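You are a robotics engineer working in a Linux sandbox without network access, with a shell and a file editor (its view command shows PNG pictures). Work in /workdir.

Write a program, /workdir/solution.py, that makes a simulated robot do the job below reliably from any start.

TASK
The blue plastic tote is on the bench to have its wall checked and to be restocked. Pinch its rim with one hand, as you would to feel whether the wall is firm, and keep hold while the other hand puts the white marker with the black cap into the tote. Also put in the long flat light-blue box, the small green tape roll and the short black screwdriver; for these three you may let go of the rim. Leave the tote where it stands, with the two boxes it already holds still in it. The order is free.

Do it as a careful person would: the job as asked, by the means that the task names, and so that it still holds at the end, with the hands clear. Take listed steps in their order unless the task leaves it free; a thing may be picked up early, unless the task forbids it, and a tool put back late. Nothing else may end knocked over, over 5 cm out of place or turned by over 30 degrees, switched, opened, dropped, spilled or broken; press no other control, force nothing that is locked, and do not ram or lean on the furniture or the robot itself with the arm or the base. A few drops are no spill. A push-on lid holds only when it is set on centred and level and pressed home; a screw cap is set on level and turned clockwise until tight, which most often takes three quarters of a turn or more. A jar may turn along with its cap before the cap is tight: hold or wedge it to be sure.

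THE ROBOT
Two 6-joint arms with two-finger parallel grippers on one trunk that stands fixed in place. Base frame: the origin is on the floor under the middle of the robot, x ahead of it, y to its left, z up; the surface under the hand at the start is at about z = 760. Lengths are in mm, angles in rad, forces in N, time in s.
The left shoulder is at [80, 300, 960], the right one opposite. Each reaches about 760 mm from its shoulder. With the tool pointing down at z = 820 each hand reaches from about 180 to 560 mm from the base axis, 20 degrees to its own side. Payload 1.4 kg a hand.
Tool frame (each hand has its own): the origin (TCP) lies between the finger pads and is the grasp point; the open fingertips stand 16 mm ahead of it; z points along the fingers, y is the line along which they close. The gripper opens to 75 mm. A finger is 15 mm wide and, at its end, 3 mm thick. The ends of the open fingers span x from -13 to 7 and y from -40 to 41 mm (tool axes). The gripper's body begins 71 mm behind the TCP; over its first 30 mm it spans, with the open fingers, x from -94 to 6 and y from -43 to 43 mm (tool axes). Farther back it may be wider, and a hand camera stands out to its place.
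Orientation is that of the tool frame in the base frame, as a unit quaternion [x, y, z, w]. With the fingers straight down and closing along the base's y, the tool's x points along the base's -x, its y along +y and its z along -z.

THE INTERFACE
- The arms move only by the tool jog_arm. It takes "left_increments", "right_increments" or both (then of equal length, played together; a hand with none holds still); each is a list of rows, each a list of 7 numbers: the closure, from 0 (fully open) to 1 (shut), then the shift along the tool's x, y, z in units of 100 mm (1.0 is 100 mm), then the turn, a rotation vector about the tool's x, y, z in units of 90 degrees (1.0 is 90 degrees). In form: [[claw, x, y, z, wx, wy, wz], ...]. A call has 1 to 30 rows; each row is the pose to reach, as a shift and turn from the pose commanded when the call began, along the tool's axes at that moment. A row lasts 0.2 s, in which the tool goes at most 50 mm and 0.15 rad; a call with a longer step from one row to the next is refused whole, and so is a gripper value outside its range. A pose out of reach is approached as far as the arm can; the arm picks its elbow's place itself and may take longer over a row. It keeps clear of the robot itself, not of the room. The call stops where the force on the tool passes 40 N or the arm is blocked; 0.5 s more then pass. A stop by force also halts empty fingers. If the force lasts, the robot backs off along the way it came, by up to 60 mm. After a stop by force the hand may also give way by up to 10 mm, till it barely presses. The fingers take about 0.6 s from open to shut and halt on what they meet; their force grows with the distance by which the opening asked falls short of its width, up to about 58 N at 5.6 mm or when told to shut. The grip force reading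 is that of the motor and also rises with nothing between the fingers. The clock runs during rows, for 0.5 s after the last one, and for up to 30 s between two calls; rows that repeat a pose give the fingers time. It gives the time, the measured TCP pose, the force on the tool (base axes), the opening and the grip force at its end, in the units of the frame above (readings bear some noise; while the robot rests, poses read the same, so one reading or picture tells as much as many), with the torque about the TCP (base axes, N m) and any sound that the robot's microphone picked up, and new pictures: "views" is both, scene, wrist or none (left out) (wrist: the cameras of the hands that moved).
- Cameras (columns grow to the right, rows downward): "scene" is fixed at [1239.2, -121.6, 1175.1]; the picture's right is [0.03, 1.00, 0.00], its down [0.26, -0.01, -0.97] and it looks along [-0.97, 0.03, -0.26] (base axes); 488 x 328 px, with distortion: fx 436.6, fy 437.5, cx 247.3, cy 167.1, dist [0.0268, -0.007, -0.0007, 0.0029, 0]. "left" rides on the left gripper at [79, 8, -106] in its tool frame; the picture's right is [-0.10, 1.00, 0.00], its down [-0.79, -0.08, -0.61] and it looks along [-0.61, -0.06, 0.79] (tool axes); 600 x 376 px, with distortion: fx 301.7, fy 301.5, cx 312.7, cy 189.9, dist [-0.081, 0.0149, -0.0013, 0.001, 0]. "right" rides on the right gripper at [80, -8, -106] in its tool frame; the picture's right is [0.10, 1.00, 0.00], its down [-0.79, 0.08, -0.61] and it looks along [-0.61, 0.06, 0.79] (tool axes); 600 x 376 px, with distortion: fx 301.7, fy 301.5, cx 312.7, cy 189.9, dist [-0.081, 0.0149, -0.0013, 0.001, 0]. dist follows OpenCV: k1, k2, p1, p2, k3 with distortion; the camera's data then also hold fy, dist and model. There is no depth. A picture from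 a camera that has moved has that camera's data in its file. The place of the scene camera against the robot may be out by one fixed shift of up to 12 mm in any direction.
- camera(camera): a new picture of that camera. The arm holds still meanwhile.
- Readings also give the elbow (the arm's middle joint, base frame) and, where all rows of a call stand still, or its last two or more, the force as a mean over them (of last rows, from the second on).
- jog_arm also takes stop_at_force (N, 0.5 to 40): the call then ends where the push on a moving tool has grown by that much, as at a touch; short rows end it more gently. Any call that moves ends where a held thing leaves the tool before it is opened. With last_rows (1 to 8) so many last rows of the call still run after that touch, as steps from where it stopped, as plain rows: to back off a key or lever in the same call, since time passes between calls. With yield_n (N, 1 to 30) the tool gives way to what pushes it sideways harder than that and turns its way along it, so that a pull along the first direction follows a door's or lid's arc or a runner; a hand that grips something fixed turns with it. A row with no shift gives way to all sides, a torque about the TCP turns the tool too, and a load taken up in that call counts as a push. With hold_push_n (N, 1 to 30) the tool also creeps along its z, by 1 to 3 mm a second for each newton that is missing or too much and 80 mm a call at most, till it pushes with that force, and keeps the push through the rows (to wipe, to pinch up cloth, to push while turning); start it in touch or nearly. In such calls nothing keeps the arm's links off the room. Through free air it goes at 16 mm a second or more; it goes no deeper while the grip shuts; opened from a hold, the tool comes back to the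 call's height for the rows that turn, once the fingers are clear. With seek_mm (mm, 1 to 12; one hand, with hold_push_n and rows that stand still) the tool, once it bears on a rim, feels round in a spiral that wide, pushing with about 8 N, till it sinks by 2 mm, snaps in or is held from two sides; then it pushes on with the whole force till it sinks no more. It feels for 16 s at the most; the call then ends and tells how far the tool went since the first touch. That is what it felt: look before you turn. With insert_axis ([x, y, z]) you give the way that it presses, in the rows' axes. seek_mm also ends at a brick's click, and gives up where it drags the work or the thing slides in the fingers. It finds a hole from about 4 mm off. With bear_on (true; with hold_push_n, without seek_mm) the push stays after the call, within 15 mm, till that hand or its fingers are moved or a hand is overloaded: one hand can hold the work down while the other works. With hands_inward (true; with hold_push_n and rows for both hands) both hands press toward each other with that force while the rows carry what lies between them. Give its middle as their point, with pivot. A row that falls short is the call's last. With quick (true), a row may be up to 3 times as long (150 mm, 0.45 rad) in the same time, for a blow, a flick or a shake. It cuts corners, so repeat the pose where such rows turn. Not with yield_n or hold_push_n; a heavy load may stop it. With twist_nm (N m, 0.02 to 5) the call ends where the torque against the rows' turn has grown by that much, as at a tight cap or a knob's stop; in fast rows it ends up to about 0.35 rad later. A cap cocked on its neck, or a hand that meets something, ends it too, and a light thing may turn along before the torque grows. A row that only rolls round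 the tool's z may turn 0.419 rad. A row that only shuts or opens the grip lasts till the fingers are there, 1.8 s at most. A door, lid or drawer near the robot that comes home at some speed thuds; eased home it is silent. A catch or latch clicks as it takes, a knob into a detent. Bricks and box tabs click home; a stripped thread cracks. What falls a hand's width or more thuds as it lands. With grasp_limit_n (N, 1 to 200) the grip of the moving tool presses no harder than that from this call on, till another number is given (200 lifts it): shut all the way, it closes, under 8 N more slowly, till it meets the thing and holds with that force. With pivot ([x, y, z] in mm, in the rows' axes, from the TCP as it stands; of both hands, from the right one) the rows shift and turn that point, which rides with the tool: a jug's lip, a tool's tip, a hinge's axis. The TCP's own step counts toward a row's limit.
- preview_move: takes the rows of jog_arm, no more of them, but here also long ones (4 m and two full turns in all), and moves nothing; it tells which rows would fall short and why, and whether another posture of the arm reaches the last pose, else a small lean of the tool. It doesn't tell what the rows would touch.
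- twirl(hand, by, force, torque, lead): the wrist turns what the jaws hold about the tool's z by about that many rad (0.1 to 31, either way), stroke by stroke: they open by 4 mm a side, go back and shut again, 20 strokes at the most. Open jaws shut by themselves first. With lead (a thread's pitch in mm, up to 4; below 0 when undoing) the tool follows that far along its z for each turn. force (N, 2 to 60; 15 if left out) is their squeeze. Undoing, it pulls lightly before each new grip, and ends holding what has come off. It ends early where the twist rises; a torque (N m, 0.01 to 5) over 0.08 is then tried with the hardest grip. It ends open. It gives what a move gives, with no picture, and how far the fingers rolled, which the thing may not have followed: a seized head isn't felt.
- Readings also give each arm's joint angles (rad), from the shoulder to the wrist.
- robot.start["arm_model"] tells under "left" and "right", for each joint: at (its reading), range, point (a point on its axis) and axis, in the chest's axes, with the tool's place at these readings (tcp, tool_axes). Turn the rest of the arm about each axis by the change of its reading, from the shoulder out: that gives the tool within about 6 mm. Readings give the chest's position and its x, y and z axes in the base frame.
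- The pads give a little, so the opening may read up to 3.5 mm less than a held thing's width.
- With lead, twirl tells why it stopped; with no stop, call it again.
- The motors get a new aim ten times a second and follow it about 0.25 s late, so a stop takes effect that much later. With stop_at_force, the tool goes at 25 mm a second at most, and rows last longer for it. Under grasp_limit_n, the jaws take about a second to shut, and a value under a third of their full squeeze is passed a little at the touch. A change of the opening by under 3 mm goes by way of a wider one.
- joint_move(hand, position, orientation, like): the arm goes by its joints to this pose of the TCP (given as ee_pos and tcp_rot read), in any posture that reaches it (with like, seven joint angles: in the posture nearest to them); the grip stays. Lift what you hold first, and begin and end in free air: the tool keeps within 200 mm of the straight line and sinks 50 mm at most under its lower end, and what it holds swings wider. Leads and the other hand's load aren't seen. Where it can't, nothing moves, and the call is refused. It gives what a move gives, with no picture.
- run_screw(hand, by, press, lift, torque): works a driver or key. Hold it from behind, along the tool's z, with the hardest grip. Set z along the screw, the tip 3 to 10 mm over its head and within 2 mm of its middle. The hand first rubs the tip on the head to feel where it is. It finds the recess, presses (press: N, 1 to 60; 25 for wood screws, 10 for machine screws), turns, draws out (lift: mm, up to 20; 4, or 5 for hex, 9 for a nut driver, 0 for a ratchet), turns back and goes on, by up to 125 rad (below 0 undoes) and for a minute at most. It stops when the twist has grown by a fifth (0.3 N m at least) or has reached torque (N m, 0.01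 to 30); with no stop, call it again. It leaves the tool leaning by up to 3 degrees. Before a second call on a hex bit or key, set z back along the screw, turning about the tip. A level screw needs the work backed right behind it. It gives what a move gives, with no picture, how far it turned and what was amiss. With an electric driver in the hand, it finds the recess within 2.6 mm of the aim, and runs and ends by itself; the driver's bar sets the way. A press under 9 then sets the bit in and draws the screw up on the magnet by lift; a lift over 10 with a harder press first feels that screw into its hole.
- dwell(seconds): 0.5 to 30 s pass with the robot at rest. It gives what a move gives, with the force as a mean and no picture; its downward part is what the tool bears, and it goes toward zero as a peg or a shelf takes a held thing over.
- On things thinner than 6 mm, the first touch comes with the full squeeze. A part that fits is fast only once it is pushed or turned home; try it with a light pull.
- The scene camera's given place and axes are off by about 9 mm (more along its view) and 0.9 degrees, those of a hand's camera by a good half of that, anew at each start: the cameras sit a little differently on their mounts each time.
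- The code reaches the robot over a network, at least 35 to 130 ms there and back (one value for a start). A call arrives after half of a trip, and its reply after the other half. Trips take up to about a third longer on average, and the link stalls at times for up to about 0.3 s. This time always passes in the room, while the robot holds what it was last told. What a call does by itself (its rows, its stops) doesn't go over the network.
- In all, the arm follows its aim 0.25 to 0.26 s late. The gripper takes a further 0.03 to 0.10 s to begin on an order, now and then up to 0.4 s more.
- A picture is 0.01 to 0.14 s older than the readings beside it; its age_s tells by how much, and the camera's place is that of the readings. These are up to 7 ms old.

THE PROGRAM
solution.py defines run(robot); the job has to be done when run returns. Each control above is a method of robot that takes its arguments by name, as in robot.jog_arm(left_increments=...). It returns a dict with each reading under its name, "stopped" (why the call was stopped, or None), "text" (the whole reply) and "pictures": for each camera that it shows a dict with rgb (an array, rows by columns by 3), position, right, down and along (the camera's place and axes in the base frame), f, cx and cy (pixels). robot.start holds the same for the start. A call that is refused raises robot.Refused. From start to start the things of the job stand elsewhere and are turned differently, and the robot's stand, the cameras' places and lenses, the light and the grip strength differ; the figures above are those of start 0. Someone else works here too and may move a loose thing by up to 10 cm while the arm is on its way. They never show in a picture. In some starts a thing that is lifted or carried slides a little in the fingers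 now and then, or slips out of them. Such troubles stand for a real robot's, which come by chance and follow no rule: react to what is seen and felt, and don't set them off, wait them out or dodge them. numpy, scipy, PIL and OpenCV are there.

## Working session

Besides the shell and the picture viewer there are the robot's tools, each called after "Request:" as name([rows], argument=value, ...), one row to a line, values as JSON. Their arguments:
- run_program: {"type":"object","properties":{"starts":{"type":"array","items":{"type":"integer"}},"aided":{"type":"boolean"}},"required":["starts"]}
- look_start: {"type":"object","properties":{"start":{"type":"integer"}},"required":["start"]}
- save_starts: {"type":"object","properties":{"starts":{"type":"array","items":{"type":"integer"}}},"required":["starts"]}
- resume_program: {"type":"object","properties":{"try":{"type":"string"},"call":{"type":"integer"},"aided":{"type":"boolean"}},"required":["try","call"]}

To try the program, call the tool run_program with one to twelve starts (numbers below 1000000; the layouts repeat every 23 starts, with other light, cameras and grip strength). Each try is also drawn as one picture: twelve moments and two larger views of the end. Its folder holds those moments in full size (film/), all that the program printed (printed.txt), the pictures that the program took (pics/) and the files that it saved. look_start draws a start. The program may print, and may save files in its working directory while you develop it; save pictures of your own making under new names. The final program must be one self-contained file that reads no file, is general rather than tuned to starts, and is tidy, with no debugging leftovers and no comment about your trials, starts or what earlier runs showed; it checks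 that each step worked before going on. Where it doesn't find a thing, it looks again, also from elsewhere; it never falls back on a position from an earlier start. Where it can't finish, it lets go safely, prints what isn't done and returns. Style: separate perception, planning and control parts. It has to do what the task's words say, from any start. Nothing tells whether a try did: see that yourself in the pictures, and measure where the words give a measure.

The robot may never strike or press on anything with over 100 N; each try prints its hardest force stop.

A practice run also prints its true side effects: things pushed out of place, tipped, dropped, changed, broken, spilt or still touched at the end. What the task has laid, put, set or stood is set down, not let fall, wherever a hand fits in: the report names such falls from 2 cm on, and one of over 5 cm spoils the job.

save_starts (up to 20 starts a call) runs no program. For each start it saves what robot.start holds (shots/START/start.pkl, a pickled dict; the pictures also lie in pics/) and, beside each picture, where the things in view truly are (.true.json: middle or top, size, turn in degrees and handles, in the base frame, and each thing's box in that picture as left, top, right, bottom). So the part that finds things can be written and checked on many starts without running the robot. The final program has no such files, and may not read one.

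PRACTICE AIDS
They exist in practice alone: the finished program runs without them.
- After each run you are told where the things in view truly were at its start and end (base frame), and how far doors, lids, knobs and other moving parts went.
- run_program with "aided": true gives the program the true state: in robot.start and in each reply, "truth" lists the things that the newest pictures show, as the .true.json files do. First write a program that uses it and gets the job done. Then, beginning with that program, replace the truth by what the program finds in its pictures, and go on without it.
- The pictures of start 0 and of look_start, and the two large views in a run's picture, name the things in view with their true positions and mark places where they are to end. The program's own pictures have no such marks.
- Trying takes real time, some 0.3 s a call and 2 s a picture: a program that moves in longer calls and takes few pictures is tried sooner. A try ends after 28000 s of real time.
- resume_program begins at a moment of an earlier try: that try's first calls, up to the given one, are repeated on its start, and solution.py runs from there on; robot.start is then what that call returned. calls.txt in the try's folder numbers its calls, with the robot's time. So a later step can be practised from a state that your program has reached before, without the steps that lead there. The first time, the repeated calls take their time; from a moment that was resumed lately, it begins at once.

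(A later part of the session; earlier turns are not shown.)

```bash
cd /workdir; cat src/c_see.py src/d_world.py
```

```text
# ======================================================================================
# Perception
# ======================================================================================


def sample(image, pixels):
    pixels = np.clip(pixels, -1e4, 1e4).astype(np.float32)
    return cv2.remap(image, pixels[..., 0], pixels[..., 1], cv2.INTER_LINEAR)


class View:
    """A wrist picture, scaled so that the bench is white, with a mask of its usable pixels."""

    def __init__(self, picture, bench_colour):
        self.picture = picture
        self.focus = picture["f"]
        self.image = picture["rgb"].astype(np.float32) / np.float32(bench_colour)
        self.usable = np.zeros(self.image.shape[:2], np.float32)
        self.usable[2:-2, 2:-2] = 1

    def project(self, points):
        """Pixels of points given in the camera's frame."""
        p = self.picture
        depth = np.maximum(points[..., 2], 1)
        x, y = points[..., 0] / depth, points[..., 1] / depth
        r = x * x + y * y
        k1, k2, p1, p2, k3 = p["dist"]
        gain = 1 + r * (k1 + r * (k2 + r * k3))
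        return np.stack([p["f"] * (x * gain + 2 * p1 * x * y + p2 * (r + 2 * x * x)) + p["cx"],
                         p["fy"] * (y * gain + p1 * (r + 2 * y * y) + 2 * p2 * x * y) + p["cy"]], -1)

    def sees(self, pixels):
        return sample(self.usable, pixels) > 0.99

    def outline(self, pose, points, step=4):
        """Points along the outline of a convex piece, their pixels and outward normals."""
        seen = apply(pose, points)
        flat = seen[:, :2] / np.maximum(seen[:, 2:], 10) * self.focus
        ring = cv2.convexHull(flat.astype(np.float32), returnPoints=False)[:, 0]
        ring = np.r_[ring, ring[0]]
        length = np.r_[0, np.cumsum(np.clip(norm(np.diff(flat[ring], axis=0)), 1e-6, 900))]
        stations = np.arange(step / 2, max(length[-1], step), step)
        k = np.minimum(np.searchsorted(length, stations), len(ring) - 1) - 1
        edge = points[ring[k + 1]] - points[ring[k]]
        on_model = points[ring[k]] + edge * ((stations - length[k]) / np.diff(length)[k])[:, None]
        pixels = self.project(apply(pose, on_model))
        tangent = unit(self.project(apply(pose, on_model + 0.1 * unit(edge))) - pixels)
        return on_model, pixels, np.c_[tangent[:, 1], -tangent[:, 0]]

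    def silhouette(self, pose, points, margin):
        mask = np.zeros(self.usable.shape, np.uint8)
        polygon = np.clip(self.outline(pose, points, 12)[1], -3000, 3000).round().astype(np.int32)
        cv2.fillPoly(mask, [polygon], 1)
        cv2.polylines(mask, [polygon], True, 1, 2 * margin + 1)
        return mask > 0

    def cover(self, thing, pose, margin):
        return np.any([self.silhouette(pose, part.points, margin) for part in thing.parts], 0)

    def hide_gripper(self, tool, gap):
        """Mask the camera's own hand; `tool` is its pose in the camera's frame."""
        pieces = [finger_piece(i, gap, sign) for i in range(4) for sign in (-1, 1)]
        for points in pieces + [grid([-94, 7], [-52, 52], [-63, -82])]:
            self.usable[self.silhouette(tool, points, 4)] = 0

    def hide_spheres(self, spheres):
        for sphere in spheres[spheres[:, 2] > 1.5 * spheres[:, 3] + 0.3 * norm(spheres[:, :2])]:
            size = 1.2 * self.focus * sphere[3] * norm(sphere[:3]) / sphere[2] ** 2
            cv2.circle(self.usable, self.project(sphere[:3]).round().astype(int).tolist(),
                       int(size) + 3, 0, -1)

    def edges(self, pixels, normals, part, reach):
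        """Along each normal, the best edge across which the cue falls: offset and strength."""
        offsets = np.arange(-reach - 3, reach + 3.01, 0.5)
        line = pixels[:, None] + normals[:, None] * offsets[:, None]
        aside = normals[:, None, ::-1] * [-1, 1]
        colours = sum(sample(self.image, line + k * aside) for k in (-1, 0, 1)) / 3
        usable, value, offsets = self.sees(line), part.cue(colours), offsets[6:-6]
        slope = norm(colours[:, 8:-4] - colours[:, 4:-8])
        fall = ramp(value[:, :-12] - value[:, 12:], part.contrast, 1) * (usable[:, :-12] & usable[:, 12:])
        peak = np.zeros(slope.shape, bool)
        peak[:, 1:-1] = (slope[:, 1:-1] >= slope[:, 2:]) & (slope[:, 1:-1] > slope[:, :-2])
        score = np.sqrt(slope) * fall * peak * np.exp(-0.5 * (offsets / reach) ** 2)
        rows, best = np.arange(len(score)), np.clip(score.argmax(1), 1, len(offsets) - 2)
        before, at, after = (slope[rows, best + k] for k in (-1, 0, 1))
        fraction = np.clip(0.5 * (before - after) / np.minimum(before - 2 * at + after, -1e-6), -1, 1)
        return offsets[best] + 0.5 * fraction, ramp(score[rows, best], 0.02, 0.2)

    def trace(self, pose, parts, reach):
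        """Match the outlines of a model's parts to edges in the picture."""
        rows, total = [np.zeros((0, 10))], 0
        eye = place_of(inverse(pose))
        for index, part in enumerate(parts):
            if part.cue is None:
                continue
            on_model, pixels, normals = self.outline(pose, part.points)
            keep = apply(pose, on_model)[:, 2] > 20
            for other in (parts[i] for i in part.hidden_by):
                if other.cue in (part.cue, None) or not _in_front(part.points, other.points, eye):
                    keep &= ~_covered(apply(pose, on_model), apply(pose, other.points),
                                      1.5 / self.focus)
            total += keep.sum()
            keep &= self.sees(np.stack([pixels - 5 * normals, pixels + 5 * normals])).all(0)
            if keep.any():
                on_model, pixels, normals = on_model[keep], pixels[keep], normals[keep]
                offset, strength = self.edges(pixels, normals, part, reach)
                found = pixels + normals * offset[:, None]
                due = part.cue(sample(self.image, (pixels + 5 * normals)[None])[0]) > part.excuse
                rows.append(tagged(np.c_[on_model, found, normals, strength, due], index))
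        rows = np.vstack(rows)
        return Trace(rows[:, :3], rows[:, 3:5], rows[:, 5:7], rows[:, 7], rows[:, 8] > 0,
                     rows[:, 9].astype(int), len(rows) / max(total, 1))


class Trace(NamedTuple):
    on_model: np.ndarray
    found: np.ndarray       # pixels of the edges
    normals: np.ndarray
    strength: np.ndarray
    due: np.ndarray         # whether there ought to be an edge
    part: np.ndarray
    in_view: float


def _in_front(points, neighbour, eye):
    """Whether the eye is on this piece's side of the joint with its neighbour."""
    toward = neighbour.mean(0) - points.mean(0)
    return eye @ toward < (points @ toward).max()


def _covered(points, cover, margin):
    """Which points fall within the outline of the convex `cover`, as the camera sees them."""
    points, cover = (p[:, :2] / np.maximum(p[:, 2:], 10) for p in (points, cover))
    ring = cover[cv2.convexHull(cover.astype(np.float32), returnPoints=False)[:, 0]]
    outward = unit((np.roll(ring, -1, 0) - ring)[:, ::-1] * [1, -1])
    return (points @ outward.T - dot(ring, outward) < margin).all(1)


class Fit(NamedTuple):
    pose: np.ndarray        # of the model, in the camera's frame
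    offset: np.ndarray      # twist from that pose to where the edges alone would put it
    spread: np.ndarray      # covariance of that twist
    support: float          # share of the visible outline that lies on an edge
    weakest: float          # the same, for the worst of the model's four sides
    in_view: float          # share of the outline that is visible

    @property
    def merit(self):
        return self.support * np.sqrt(self.weakest) * ramp(self.in_view, 0, 0.8)


def fit_outline(view, parts, guess, leeway, reach):
    """Move a model from the guessed pose, within the leeway, onto its edges in the picture.

    Besides the pose, each part may swell a little: for blur, and for the model's roughness.
    """
    leeway = np.asarray(leeway, float)
    steps = twist(np.vstack([np.zeros(6), np.diag(leeway * 1e-3)]))
    roughness = np.array([part.roughness for part in parts])
    pose, swell = guess, np.zeros(len(parts))
    for span in np.geomspace(max(reach, 3), 3, 5):
        trace = view.trace(pose, parts, span)
        if len(trace.found) < 8:
            return Fit(pose, np.zeros(6), np.eye(6), 0.0, 0.0, 0.0)
        slack = roughness[trace.part] * view.focus / apply(pose, trace.on_model)[:, 2]
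        swell_slopes = np.eye(len(parts))[:, trace.part] * np.hypot(0.5, slack)
        noise = np.hypot(0.9, slack)
        for scale in span / np.array([2, 3, 4]):
            misses = dot(view.project(apply(pose @ steps, trace.on_model)) - trace.found, trace.normals)
            miss = misses[0] + swell @ swell_slopes
            slopes = np.vstack([(misses[1:] - misses[0]) * 1e3, swell_slopes])
            weights = trace.strength / (1 + (miss / np.maximum(scale, noise)) ** 2) ** 2 / noise ** 2
            curvature, pull = slopes * weights / 2 @ slopes.T, slopes * weights / 2 @ miss
            strain = np.r_[untwist(inverse(guess) @ pose) / leeway, swell]
            step = -np.linalg.solve(curvature + np.eye(len(pull)), pull + strain)
            pose, swell = pose @ twist(step[:6] * leeway), swell + step[6:]
    # The same once more with next to no leeway prior, so that the filter gets the edges' word alone.
    prior = np.r_[np.full(6, 0.01), np.ones(len(parts))]
    spread = np.linalg.inv(curvature + np.diag(prior))
    offset = -spread @ (pull + np.r_[np.zeros(6), strain[6:]]) - step
    on_edge = (np.abs(miss) < 1.5 * noise) & (trace.strength > 0.2)
    amiss = ~on_edge & trace.due
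    side = np.round(np.arctan2(slopes[1] / leeway[1], slopes[0] / leeway[0]) / (90 * DEG)) % 4
    weakest = min(1 - amiss[side == k].sum() / ((on_edge | amiss)[side == k].sum() + 2) for k in range(4))
    return Fit(pose, offset[:6] * leeway, spread[:6, :6] * np.outer(leeway, leeway),
               on_edge.sum() / ((on_edge | amiss).sum() + 1), weakest, trace.in_view)


def likeness(view, thing, pose):
    """How well the colours on and round a thing at this pose agree with its own; 1 at best."""
    pixels = view.project(apply(pose, thing.probes[:, :3]))[None]
    seen, expected = view.sees(pixels)[0], thing.probes[:, 3]
    found = np.clip(thing.cue(sample(view.image, pixels))[0], expected.min(), expected.max())
    error = (found - expected) / np.ptp(expected)
    groups = [seen & (expected == value) for value in set(expected)]
    return min([np.mean(1 / (1 + (3 * error[group]) ** 2)) for group in groups if group.any()], default=0)


def search(view, camera, thing, level, area, step=4.0):
    """Likely poses of a thing lying at the given height within (x0, x1, y0, y1), best first.

    For each place and yaw, the cue at the thing's probes is correlated with what is expected.
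    """
    pad = int(norm(thing.probes[:, :2]).max() / step) + 2
    xs, ys = (np.arange(low - pad * step, high + pad * step, step)
              for low, high in (area[:2], area[2:]))
    rows, cols = len(xs) - 2 * pad, len(ys) - 2 * pad
    cue, layers = thing.cue(view.image), {}
    for z in set(thing.probes[:, 2]):
        points = apply(inverse(camera), np.stack(np.broadcast_arrays(xs[:, None], ys, level + z), -1))
        pixels = view.project(points)
        seen = (view.sees(pixels) & (points[..., 2] > 20)).astype(np.float32)
        value = sample(cue, pixels) * seen
        layers[z] = np.stack([seen, value, value * value])
    floor = np.float32(0.1 * thing.probes[:, 3].var())
    scores = []
    for yaw in thing.search_yaws:
        cells = np.round(apply(turn(Z, yaw), thing.probes[:, :3])[:, :2] / step).astype(int) + pad
        sums = {value: np.zeros((3, rows, cols), np.float32) for value in thing.probes[:, 3].tolist()}
        for (i, j), (z, value) in zip(cells, thing.probes[:, 2:].tolist()):
            sums[value] += layers[z][:, i:i + rows, j:j + cols]
        count, total, square = sum(sums.values())
        count = np.maximum(count, 1)
        mean, expected = total / count, sum(v * s[0] for v, s in sums.items()) / count
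        joint = sum(v * s[1] for v, s in sums.items()) / count - mean * expected
        expected_spread = sum(v * v * s[0] for v, s in sums.items()) / count - expected ** 2
        score = joint / np.sqrt((expected_spread + floor) * (square / count - mean ** 2 + floor))
        scores.append(score * ramp(count / len(thing.probes), 0.0, 0.7))
    scores, found = np.array(scores), []
    while len(found) < 4 and scores.max() > 0.45:
        k, i, j = np.unravel_index(scores.argmax(), scores.shape)
        found.append(lying(xs[i + pad], ys[j + pad], level, thing.search_yaws[k]))
        scores[:, max(i - 6, 0):i + 7, max(j - 6, 0):j + 7] = 0
    return found


class World:
    """Kalman filter over where the things lie and how far each hand is from where it reads.

    A hand's error is a fixed offset of each joint plus some play that changes as it moves.
    """

    JOINT_OFFSETS = np.full(6, 1.5 * DEG)
    PLAY = np.array([3, 3, 3, 0.012, 0.012, 0.012])
    UNKNOWN = np.array([100, 100, 1.0])

    def __init__(self):
        self.slots = {side: np.arange(12) + 12 * i for i, side in enumerate(SIDES)}
        self.slots.update({thing: np.arange(3) + 24 + 3 * i
                           for i, thing in enumerate((TOTE,) + GOODS)})
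        spread = np.r_[np.tile(np.r_[self.JOINT_OFFSETS, self.PLAY], 2), np.tile(self.UNKNOWN, 5)]
        self.state, self.covariance = np.zeros(len(spread)), np.diag(spread ** 2)
        self.levels = {}
        self.last_read = {}

    def knows(self, thing):
        return thing in self.levels

    def in_tote(self, thing):
        return self.levels.get(thing) == STOCK_Z

    def forget(self, thing):
        self.levels.pop(thing, None)

    def put(self, thing, pose, level):
        """Start the estimate of a thing anew. What lies in the tote is kept in the tote's frame."""
        slot = self.slots[thing]
        if level == STOCK_Z:
            pose = inverse(self.pose(TOTE)) @ pose
        if thing is TOTE and np.cos(yaw_of(pose) - self.state[slot[2]]) < 0:
            pose = pose @ turn(Z, 180 * DEG)
        self.levels[thing] = level
        self.state[slot] = pose[0, 3], pose[1, 3], yaw_of(pose)
        self.covariance[slot, :] = self.covariance[:, slot] = 0
        self.covariance[slot, slot] = self.UNKNOWN ** 2

    def pose(self, thing, state=None):
        x, y, yaw = (self.state if state is None else state)[..., self.slots[thing]].T
        if self.in_tote(thing):
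            return self.pose(TOTE, state) @ lying(x, y, STOCK_HEIGHT, yaw)
        return lying(x, y, TABLE_Z, yaw)

    def true_tool(self, side, read, state=None):
        error = (self.state if state is None else state)[..., self.slots[side]]
        return Posture(side, read).nudged(error[..., :6]) @ twist(error[..., 6:])

    def read_tool(self, side, true):
        """What the hand will read when it truly has this pose."""
        first = true @ inverse(self.true_tool(side, true)) @ true
        return first @ inverse(self.true_tool(side, first)) @ true

    def follow(self, side, read):
        """Note where a hand is now; the farther it has come, the less is known of its play."""
        distance, angle = apart(self.last_read.get(side, read), read)
        self.last_read[side] = read
        kept, slot = np.exp(-(distance + 200 * angle + 2) / 300), self.slots[side][6:]
        self.state[slot] *= kept
        self.covariance[slot, :] *= kept
        self.covariance[:, slot] *= kept
        self.covariance[slot, slot] += (1 - kept ** 2) * self.PLAY ** 2

    def update(self, thing, shot, mount, fit):
        """Take in a sighting. One that doesn't agree with the estimate means the thing has moved."""
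        state, covariance, surprise = self._weigh(thing, shot, mount, fit)
        if surprise > 30:
            self.put(thing, self.true_tool(shot.side, shot.read) @ mount @ fit.pose, self.levels[thing])
            state, covariance, surprise = self._weigh(thing, shot, mount, fit)
        if surprise <= 30:
            self.state, self.covariance = state, covariance

    def _weigh(self, thing, shot, mount, fit):
        sight = place_of(inverse(fit.pose))
        noise = fit.spread + np.diag(np.r_[0.7, 0.7, 1.0, np.full(3, 2.5 / thing.length)] ** 2)
        noise[:3, :3] += np.outer(sight, sight) / thing.length ** 2
        steps = np.vstack([np.zeros(len(self.state)), 1e-5 * np.eye(len(self.state))])
        state = self.state
        for _ in range(3):
            camera = self.true_tool(shot.side, shot.read, state + steps) @ mount
            expected = untwist(inverse(camera @ fit.pose) @ self.pose(thing, state + steps))
            slopes = (expected[1:] - expected[0]).T / 1e-5
            news = fit.offset - expected[0] + slopes @ (state - self.state)
            weight = np.linalg.inv(slopes @ self.covariance @ slopes.T + noise)
            gain = self.covariance @ slopes.T @ weight
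            state = self.state + gain @ news
        kept = np.eye(len(state)) - gain @ slopes
        return state, kept @ self.covariance @ kept.T + gain @ noise @ gain.T, news @ weight @ news


class Shot(NamedTuple):
    """A wrist picture, with what is needed to make sense of it."""
    side: str
    picture: dict
    read: np.ndarray
    gap: float
    other_arm: np.ndarray       # spheres


class Guess(NamedTuple):
    quality: float      # 1 at best
    pose: np.ndarray
    level: float


class Eyes:
    """Finds the things in wrist pictures and keeps the world up to date."""

    BENCH_AREA = (280, 700, -680, 680)
    NUDGES = np.vstack([np.zeros(3), circle(14, [0], 6), circle(28, [0], 10)])
    # What a fit must have to count as a sighting: support, weakest side, share in view.
    STRICT, FAIR, LENIENT = (0.7, 0.6, 0.8), (0.55, 0.3, 0.3), (0.45, 0.0, 0.15)

    def __init__(self, world):
        self.world = world
        self.mounts = dict(CAMERA_MOUNTS)
        self.bench_colours = {}

    def calibrate(self, shots):
        """Learn the bench's colour, and from the fingers how the camera sits on its hand."""
        side, gap = shots[0].side, shots[0].gap
        tool = inverse(CAMERA_MOUNTS[side])
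        bench = grid(np.arange(390, 580, 8), SIDES[side] * np.arange(180, 560, 8), [TABLE_Z])
        colours = []
        for shot in shots:
            view = View(shot.picture, 1)
            view.hide_gripper(tool, gap)
            pixels = view.project(apply(tool @ inverse(shot.read), bench))[None]
            colours.append(sample(view.image, pixels)[view.sees(pixels)])
        self.bench_colours[side] = np.median(np.vstack(colours), 0)
        brightest = np.max([shot.picture["rgb"] for shot in shots], 0)
        view = View({**shots[0].picture, "rgb": brightest}, self.bench_colours[side])
        view.usable[270:] = 0
        fingers = []
        for sign in (-1, 1):
            tip = len(fingers)
            fingers += [Part(finger_piece(0, gap, sign), darkness, (tip + 1,)),
                        Part(finger_piece(1, gap, sign), darkness, (tip, tip + 2)),
                        Part(finger_piece(2, gap, sign))]
        for reach in (30, 8):
            tool = fit_outline(view, fingers, tool, [4, 4, 4, 0.006, 0.006, 0.006], reach).pose
        self.mounts[side] = inverse(tool)

    def best_guess(self, shots, thing, levels):
        """The place, at one of these heights, that looks most like the thing in any of the pictures."""
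        best = Guess(0.0, np.eye(4), TABLE_Z)
        for shot, level in product(shots, levels):
            view, camera = self._view(shot, thing, level), self._camera(shot)
            for other in filter(self.world.knows, set(GOODS) - {thing}):
                view.usable[view.cover(other, inverse(camera) @ self.world.pose(other), 0)] = 0
            for pose in search(view, camera, thing, level, self._area(level)):
                fit = self._match(view, camera, thing, pose, self.NUDGES[:7 if thing is TOTE else 1])
                quality = fit.merit * np.sqrt(likeness(view, thing, fit.pose))
                if quality > best.quality:
                    best = Guess(quality, camera @ fit.pose, level)
        return best

    def adopt(self, thing, guess, shots):
        """Take a guess for the thing's place, and refine it in the pictures."""
        self.world.put(thing, guess.pose, guess.level)
        for shot in shots:
            self.track(shot, thing, bystanders=())

    def track(self, shot, aim, bar=FAIR, bystanders=(TOTE,) + GOODS, load=None):
        """Bring the known things up to date, trying harder for the aim; tells whether that is seen."""
        self.world.follow(shot.side, shot.read)
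        seen = []
        for thing in (TOTE,) + GOODS:
            if not (self.world.knows(thing) and (thing is aim or thing in bystanders)):
                continue
            view = self._view(shot, thing, self.world.levels[thing])
            if load:
                held = inverse(self.mounts[shot.side]) @ load.in_hand
                view.usable[view.cover(load.transfer.thing, held, 8)] = 0
            fit = self._match(view, self._camera(shot), thing, self.world.pose(thing),
                              self.NUDGES if thing is aim else self.NUDGES[:1])
            if self._convincing(thing, fit, bar if thing is aim else self.STRICT):
                self.world.update(thing, shot, self.mounts[shot.side], fit)
                seen.append(thing)
        return aim in seen

    def in_hand(self, shot, thing, guess):
        """The pose in the tool's frame of a held thing, which may have slid down from the guess."""
        view, mount = self._view(shot), self.mounts[shot.side]
        down = inverse(shot.read)[:3, :3] @ -Z * [1, 0, 1]
        pose, needed = guess, 0.5
        for slide in (0, 7, 14):
            fit = fit_outline(view, thing.parts, inverse(mount) @ shift(slide * down) @ guess,
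                              [6, 0.5, 3, 0.01, 0.12, 0.02], 16)
            if fit.support > needed:
                pose, needed = mount @ fit.pose, 1.5 * fit.support
            needed = max(needed, 0.75)
        return pose

    def _camera(self, shot):
        return self.world.true_tool(shot.side, shot.read) @ self.mounts[shot.side]

    def _view(self, shot, thing=TOTE, level=TABLE_Z):
        """The picture, masked down to where a thing at this height could show."""
        view = View(shot.picture, self.bench_colours[shot.side])
        to_camera = inverse(self._camera(shot))
        view.hide_gripper(inverse(self.mounts[shot.side]), shot.gap)
        view.hide_spheres(moved(to_camera, shot.other_arm))
        if thing is not TOTE and self.world.knows(TOTE):
            tote = view.cover(TOTE, to_camera @ self.world.pose(TOTE), 2)
            view.usable[tote if level == TABLE_Z else ~tote] = 0
        return view

    def _area(self, level):
        if level == TABLE_Z:
            return self.BENCH_AREA
        x, y, _ = place_of(self.world.pose(TOTE))
        return x - 150, x + 150, y - 150, y + 150

    @staticmethod
    def _match(view, camera, thing, pose, nudges):
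        """Fit a thing's outline from this pose and, while one of its sides is amiss, from beside it."""
        guess, best = inverse(camera) @ pose, None
        reach = np.clip(10 * view.focus / norm(place_of(guess)), 8, 20)
        for nudge in nudges:
            fit = fit_outline(view, thing.parts, guess @ shift(nudge),
                              [12, 12, 8, 0.04, 0.04, 0.12], reach)
            if best is None or fit.merit > 1.1 * best.merit:
                best = fit
            if best.weakest > 0.7 or best.in_view == 0:
                break
        return best

    @staticmethod
    def _convincing(thing, fit, bar):
        in_view = fit.in_view * (2.6 if thing is TOTE else 1)   # a part of the tote will do
        return fit.support >= bar[0] and fit.weakest >= bar[1] and in_view >= bar[2]
```

```bash
cd /workdir; cat src/e_plan.py
```

```text
# ======================================================================================
# Planning
# ======================================================================================

BLOCKED = 100.0             # the cost of what can't be done
TIP_CLEARANCE = 2.0         # between the fingertips and the surface under a thing
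RELEASE_WIDENING = 12.0
PINCH_OPENING = 38.0
RIM_CLEARANCE = 23.0        # under a load
CARRY_Z = TABLE_Z + RIM_HEIGHT + 40     # of the TCP, with a load
TRAVEL_Z = TABLE_Z + RIM_HEIGHT + 70    # of the TCP, empty


def upright(position, heading, lean):
    """A tool pose with the camera behind it, leaning so that the fingers point ahead."""
    return shift(position) @ turn(Z, heading) @ turn(Y, -lean) @ DOWN


def viewpoint(grip):
    """A pose from which the hand's camera has the place of a grip well in view."""
    back = (TRAVEL_Z + 15 - grip[2, 3]) / grip[2, 2]
    return grip @ shift(min(back, -90) * Z + 15 * X)


def overlook(side, tote):
    """A pose from which the hand's camera sees into the tote."""
    way = (place_of(tote) - [60, 300 * SIDES[side], 0]) * [1, 1, 0]
    return upright(place_of(tote) - 75 * unit(way) + 230 * Z, 0.7 * np.arctan2(way[1], way[0]), 13 * DEG)


def route(side, start, goal, step):
    """Poses within reach that lead from start to goal, as straight as may be."""
    sweep = Posture(side, goal).heading - Posture(side, start).heading
    rest = untwist(turn(Z, -sweep) @ goal @ inverse(start))[3:]
    way = place_of(goal) - place_of(start)
    count = int(max(norm(way), 260 * (abs(sweep) + norm(rest))) / step) + 1
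    share = np.arange(1, count + 1) / count
    poses = (shift(place_of(start) + np.outer(share, way)) @ turn(Z, share * sweep)
             @ spin(np.outer(share, rest)) @ shift(-place_of(start)) @ start)
    return within_reach(side, poses)


def in_short_steps(poses):
    """The same way, with no step longer than a row may be."""
    way = []
    for start, end in zip(poses, poses[1:]):
        step = untwist(inverse(start) @ end)
        count = int(max(norm(step[:3]) / 45, norm(step[3:]) / 0.13)) + 1
        way.extend(start @ twist(np.outer(np.arange(count) / count, step)))
    return np.array(way + [poses[-1]])


def within_reach(side, poses):
    """The poses, each shifted toward or away from the shoulder as little as brings it in reach."""
    amounts = sorted(np.arange(-160, 82, 2.0), key=abs)
    choices = shift(np.multiply.outer(amounts, Posture(side, poses).outward)) @ poses
    first = np.argmax(Posture(side, choices).reach_slack > 3, 0)
    return choices[first, np.arange(len(poses))]


def clear_of_walls(tote, spheres):
    """The least distance of each set of spheres from the tote's walls."""
    local = apply(inverse(tote), spheres[..., :3])
    flat = np.abs(local[..., :2])
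    outside = np.concatenate([flat - RIM_OUTER, local[..., 2:] - RIM_HEIGHT], -1)
    outer = norm(np.maximum(outside, 0)) + np.minimum(outside.max(-1), 0)
    inner = (RIM_INNER - flat).min(-1)
    distance = np.where(inner > 0, np.hypot(inner, np.maximum(outside[..., 2], 0)), outer)
    return (distance - spheres[..., 3]).min(-1)


def clear_of(obstacle, spheres):
    """The least distance of each set of spheres from the obstacle's spheres."""
    flat, least = spheres.reshape(-1, 4), np.inf
    for sphere in obstacle:
        least = np.minimum(least, cdist(flat[:, :3], sphere[None, :3])[:, 0] - sphere[3])
    return (least - flat[:, 3]).reshape(spheres.shape[:-1]).min(-1)


def squeeze_cost(room, ample, tight):
    """Nothing with ample room; a little less room than tight is a last resort."""
    least = tight - 4
    return np.where(room < least, BLOCKED, 3 * ramp(room, ample, tight) ** 2 + 12 * ramp(room, tight, least))


def rolled(thing, angle):
    """A turn about the line along which a thing is gripped."""
    return shift(thing.grip_height * Z) @ turn(X, angle) @ shift(-thing.grip_height * Z)


def tips_height(tool, gap):
    return apply(tool, fingertips(gap))[..., 2].min(-1)


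class Transfer(NamedTuple):
    thing: Thing
    side: str
    grip: np.ndarray        # the tool's pose in the thing's frame, as it lies
    in_hand: np.ndarray     # the thing's pose in the tool's frame, once it is held
    spot: np.ndarray        # the thing's pose in the tote's frame, as it is let go
    cost: float


@dataclass
class Load:
    """A thing in the hand."""
    transfer: Transfer
    origin: np.ndarray      # its pose, and the surface's height, where it was taken up
    level: float
    in_hand: np.ndarray     # its pose in the tool's frame, as last seen

    def lowest(self, tool):
        thing = self.transfer.thing
        return min(apply(tool @ self.in_hand, thing.points)[:, 2].min(),
                   tips_height(tool, thing.width + RELEASE_WIDENING) - 1)

    def carried(self, tool):
        """The tool's pose, at the height at which the load clears the rim."""
        return raised(tool, TABLE_Z + RIM_HEIGHT + RIM_CLEARANCE - self.lowest(tool))

    def laid(self, pose, level):
        """The tool's pose that has the thing, as it sits in the hand, just over this place."""
        tool = pose @ inverse(self.transfer.in_hand)
        tool = shift(place_of(pose) - place_of(tool @ self.in_hand)) @ tool
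        return raised(tool, level + 1.5 - self.lowest(tool))


class Planner:
    """Chooses grips, spots in the tote and the place of the pinch, by what they cost."""

    def __init__(self, world):
        self.world = world
        self.snags = np.zeros((0, 4))       # spheres where the fingers have failed to get

    def avoid(self, tool, gap):
        self.snags = np.vstack([self.snags, moved(tool, finger_spheres(gap)[:4])])

    def sides_for(self, thing):
        """Both sides, the nearer to the thing first."""
        leftward = self.world.pose(thing)[1, 3] - self.world.pose(TOTE)[1, 3]
        return sorted(SIDES, key=lambda side: -SIDES[side] * leftward)

    def transfers(self, things, side, other_arm):
        """The best transfer of the first thing that leaves room for the rest; None if there is none."""
        first = self._options(things[0], side, other_arm, things)
        options = [first] + [self._options(thing, self.sides_for(thing)[0], None, things)
                             for thing in things[1:]]
        options = [option for option in options if option is first or len(option.cost)]
        if not len(first.cost):
            return None
        axes = np.ix_(*[np.arange(len(option.cost)) for option in options])
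        total = sum(option.cost.astype(np.float32)[axis] for option, axis in zip(options, axes))
        for later in range(len(options)):
            for earlier in range(later):
                crowding = self._crowding(options[earlier], options[later])
                total += crowding[axes[earlier], axes[later]]
        best = np.unravel_index(total.argmin(), total.shape)[0]
        return Transfer(first.thing, side, *(column[best] for column in first[2:]))

    def pinch(self, side, thing):
        """The tool's pose, in the tote's frame, for a pinch that lets the other hand bring the thing."""
        across, along = (RIM_OUTER + RIM_INNER) / 2
        places = [(sign * across, y, 90 * DEG) for sign in (-1, 1) for y in range(-90, 91, 30)]
        places += [(x, sign * along, 0) for sign in (-1, 1) for x in range(-50, 51, 25)]
        places = np.array(places)
        flip, pitch, roll = grid([0, 180], range(-20, 31, 10), [-6, 0, 6]).T * DEG
        grips = (lying(places[:, :1], places[:, 1:2], RIM_HEIGHT - 2, places[:, 2:] + flip)
                 @ turn(X, roll) @ turn(Y, -pitch) @ DOWN @ shift([3, 0, -4]))
        tools = self.world.pose(TOTE) @ grips
        spheres = Posture(side, tools).spheres(PINCH_OPENING)
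        own_side = ((spheres[..., 1] * SIDES[side]) - spheres[..., 3]).min(-1)
        cost = (self._reach_cost(side, raised(tools, 35)) + (pitch / (30 * DEG)) ** 2
                + (roll / (6 * DEG)) ** 2 + self._snag_cost(spheres)
                + squeeze_cost(clear_of_walls(self.world.pose(TOTE), spheres), 7, 4))
        order = cost - own_side / 40
        best, least = None, BLOCKED
        for i in np.argsort(order.min(1))[:6]:
            k = order[i].argmin()
            transfer = self._options(thing, OTHER[side], spheres[i, k], [thing])
            total = cost[i, k] + transfer.cost.min(initial=BLOCKED)
            if total < least:
                best, least = grips[i, k], total
        return best

    def _reach_cost(self, side, tools):
        posture = Posture(side, self.world.read_tool(side, tools))
        return squeeze_cost(posture.slack, 28, 5) + 0.3 * (posture.swivel / (90 * DEG)) ** 2

    def _snag_cost(self, spheres):
        return 5 * ramp(clear_of(self.snags, spheres), 14, 0) if len(self.snags) else 0

    def _obstacle_cost(self, spheres, ignored, other_arm):
        room = clear_of_walls(self.world.pose(TOTE), spheres)
        for thing in GOODS:
            if self.world.knows(thing) and thing not in ignored:
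                room = np.minimum(room, clear_of(moved(self.world.pose(thing), thing.spheres), spheres))
        cost = squeeze_cost(room, 16, 3) + self._snag_cost(spheres)
        return cost if other_arm is None else cost + squeeze_cost(clear_of(other_arm, spheres), 55, 15)

    def _grips(self, thing, side, other_arm):
        """For each way of holding a thing, the best way to take it up: grip, in-hand pose, cost."""
        flips, spins = ([0], np.arange(0, 360, 15)) if thing.round else ([0, 180], [0])
        along, flip, pitch = grid(thing.grip_places, flips, range(-15, 41, 5)).T[..., None]
        spin_angle, roll = grid(spins, [0] if thing.round else [0, -4, 4, -8, 8, -12, 12]).T
        hold = (lying(along, 0, thing.grip_height, flip * DEG) @ turn(Y, -pitch * DEG) @ DOWN
                @ shift(3 * X))
        attitude = turn(Z, spin_angle * DEG) @ rolled(thing, roll * DEG)
        grip = attitude @ hold
        depth = (TIP_CLEARANCE - tips_height(grip, thing.opening)) / grip[..., 2, 2]
        hold = hold @ shift(depth[..., None] * Z)
        grip = attitude @ hold
        tools = self.world.pose(thing) @ grip
        spheres = Posture(side, tools).spheres(thing.opening)
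        beyond = np.where(spheres[..., 2] - spheres[..., 3] < TABLE_Z + 110,
                          spheres[..., 0] + spheres[..., 3], 0).max(-1) - tools[..., 0, 3]
        cost = (self._reach_cost(side, raised(tools, thing.height + 5))
                + 2 * ramp(Posture(side, at_height(tools, CARRY_Z)).reach_slack, 5, -40)
                + self._obstacle_cost(spheres, [thing], other_arm) + 0.5 * ramp(beyond, 70, 120)
                + (pitch / 30) ** 2 + (roll / 7) ** 2 + np.abs(along - thing.grip_places[0]) / 25)
        rows, best = np.arange(len(cost)), cost.argmin(1)
        possible = cost[rows, best] < BLOCKED
        rows, best = rows[possible], best[possible]
        return grip[rows, best], inverse(hold[rows, best]), cost[rows, best]

    @staticmethod
    def _spots(thing):
        """Poses in the tote's frame in which a thing rests wholly on the two boxes."""
        x, y, yaw = grid([*range(-60, 61, 12), -52, 52], range(-66, 67, 22), thing.spot_yaws).T
        spots = lying(x, y, STOCK_HEIGHT, yaw)
        borne = (np.abs(moved(spots, thing.spheres)[..., :2]) <= [72, 93]).all((1, 2))
        may_roll_off = (thing is MARKER) & (x != 0)
        return spots[borne], 2.0 * may_roll_off[borne]

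    def _options(self, thing, side, other_arm, to_be_moved):
        """The possible transfers of a thing, as a Transfer of arrays: the best for each spot."""
        grips, in_hands, grip_costs = self._grips(thing, side, other_arm)
        spots, spot_costs = self._spots(thing)
        tote = self.world.pose(TOTE)
        spot_costs = spot_costs + self._obstacle_cost(moved(tote @ spots, thing.spheres), to_be_moved, None)
        rolls = np.arange(-thing.max_roll, thing.max_roll + DEG, 8 * DEG)
        s, g, r = grid(np.flatnonzero(spot_costs < BLOCKED), range(len(grips)),
                       range(len(rolls))).reshape(-1, 3).T.astype(int)
        poses = spots[s] @ rolled(thing, rolls)[r]
        tools = tote @ poses @ inverse(in_hands)[g]
        cost = spot_costs[s] + grip_costs[g] + 1.5 * (rolls[r] / thing.max_roll) ** 2
        keep = np.flatnonzero(Posture(side, tools).slack > -10)
        if len(keep):
            cost[keep] += self._reach_cost(side, at_height(tools[keep], CARRY_Z))
            keep = keep[_best_of_each(s[keep], cost[keep], 12 if other_arm is None else 60)]
        if len(keep):
            gap = thing.width + RELEASE_WIDENING
            above = at_height(tools[keep], CARRY_Z + 20)
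            spheres = Posture(side, tools[keep]).spheres(gap)
            spheres = np.concatenate([spheres, Posture(side, above).spheres(gap)], 1)
            cost[keep] += self._obstacle_cost(spheres, to_be_moved, other_arm)
            keep = keep[_best_of_each(s[keep], cost[keep], 1)]
            keep = keep[_best_of_each(dot(place_of(spots[s[keep]]), [1, 1000, 0]), cost[keep],
                                      len(thing.spot_yaws) // 2)]
        return Transfer(thing, side, grips[g[keep]], in_hands[g[keep]], poses[keep], cost[keep])

    @staticmethod
    def _crowding(earlier, later):
        """The cost of each later option beside each earlier one: the thing and its fingers need room."""
        fingers = finger_spheres(later.thing.width + RELEASE_WIDENING)[:24]
        spheres = np.concatenate([moved(later.spot, later.thing.spheres),
                                  moved(later.spot @ inverse(later.in_hand), fingers)], 1)
        room = [clear_of(moved(spot, earlier.thing.spheres), spheres) for spot in earlier.spot]
        return squeeze_cost(np.array(room), 16, 4).astype(np.float32)


def _best_of_each(groups, cost, count):
    """Indices of the cheapest possible entries, at most `count` of each group."""
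    order = np.lexsort((cost, groups))
    rank = np.arange(len(order)) - np.searchsorted(groups[order], groups[order])
    return order[(rank < count) & (cost[order] < BLOCKED)]
```

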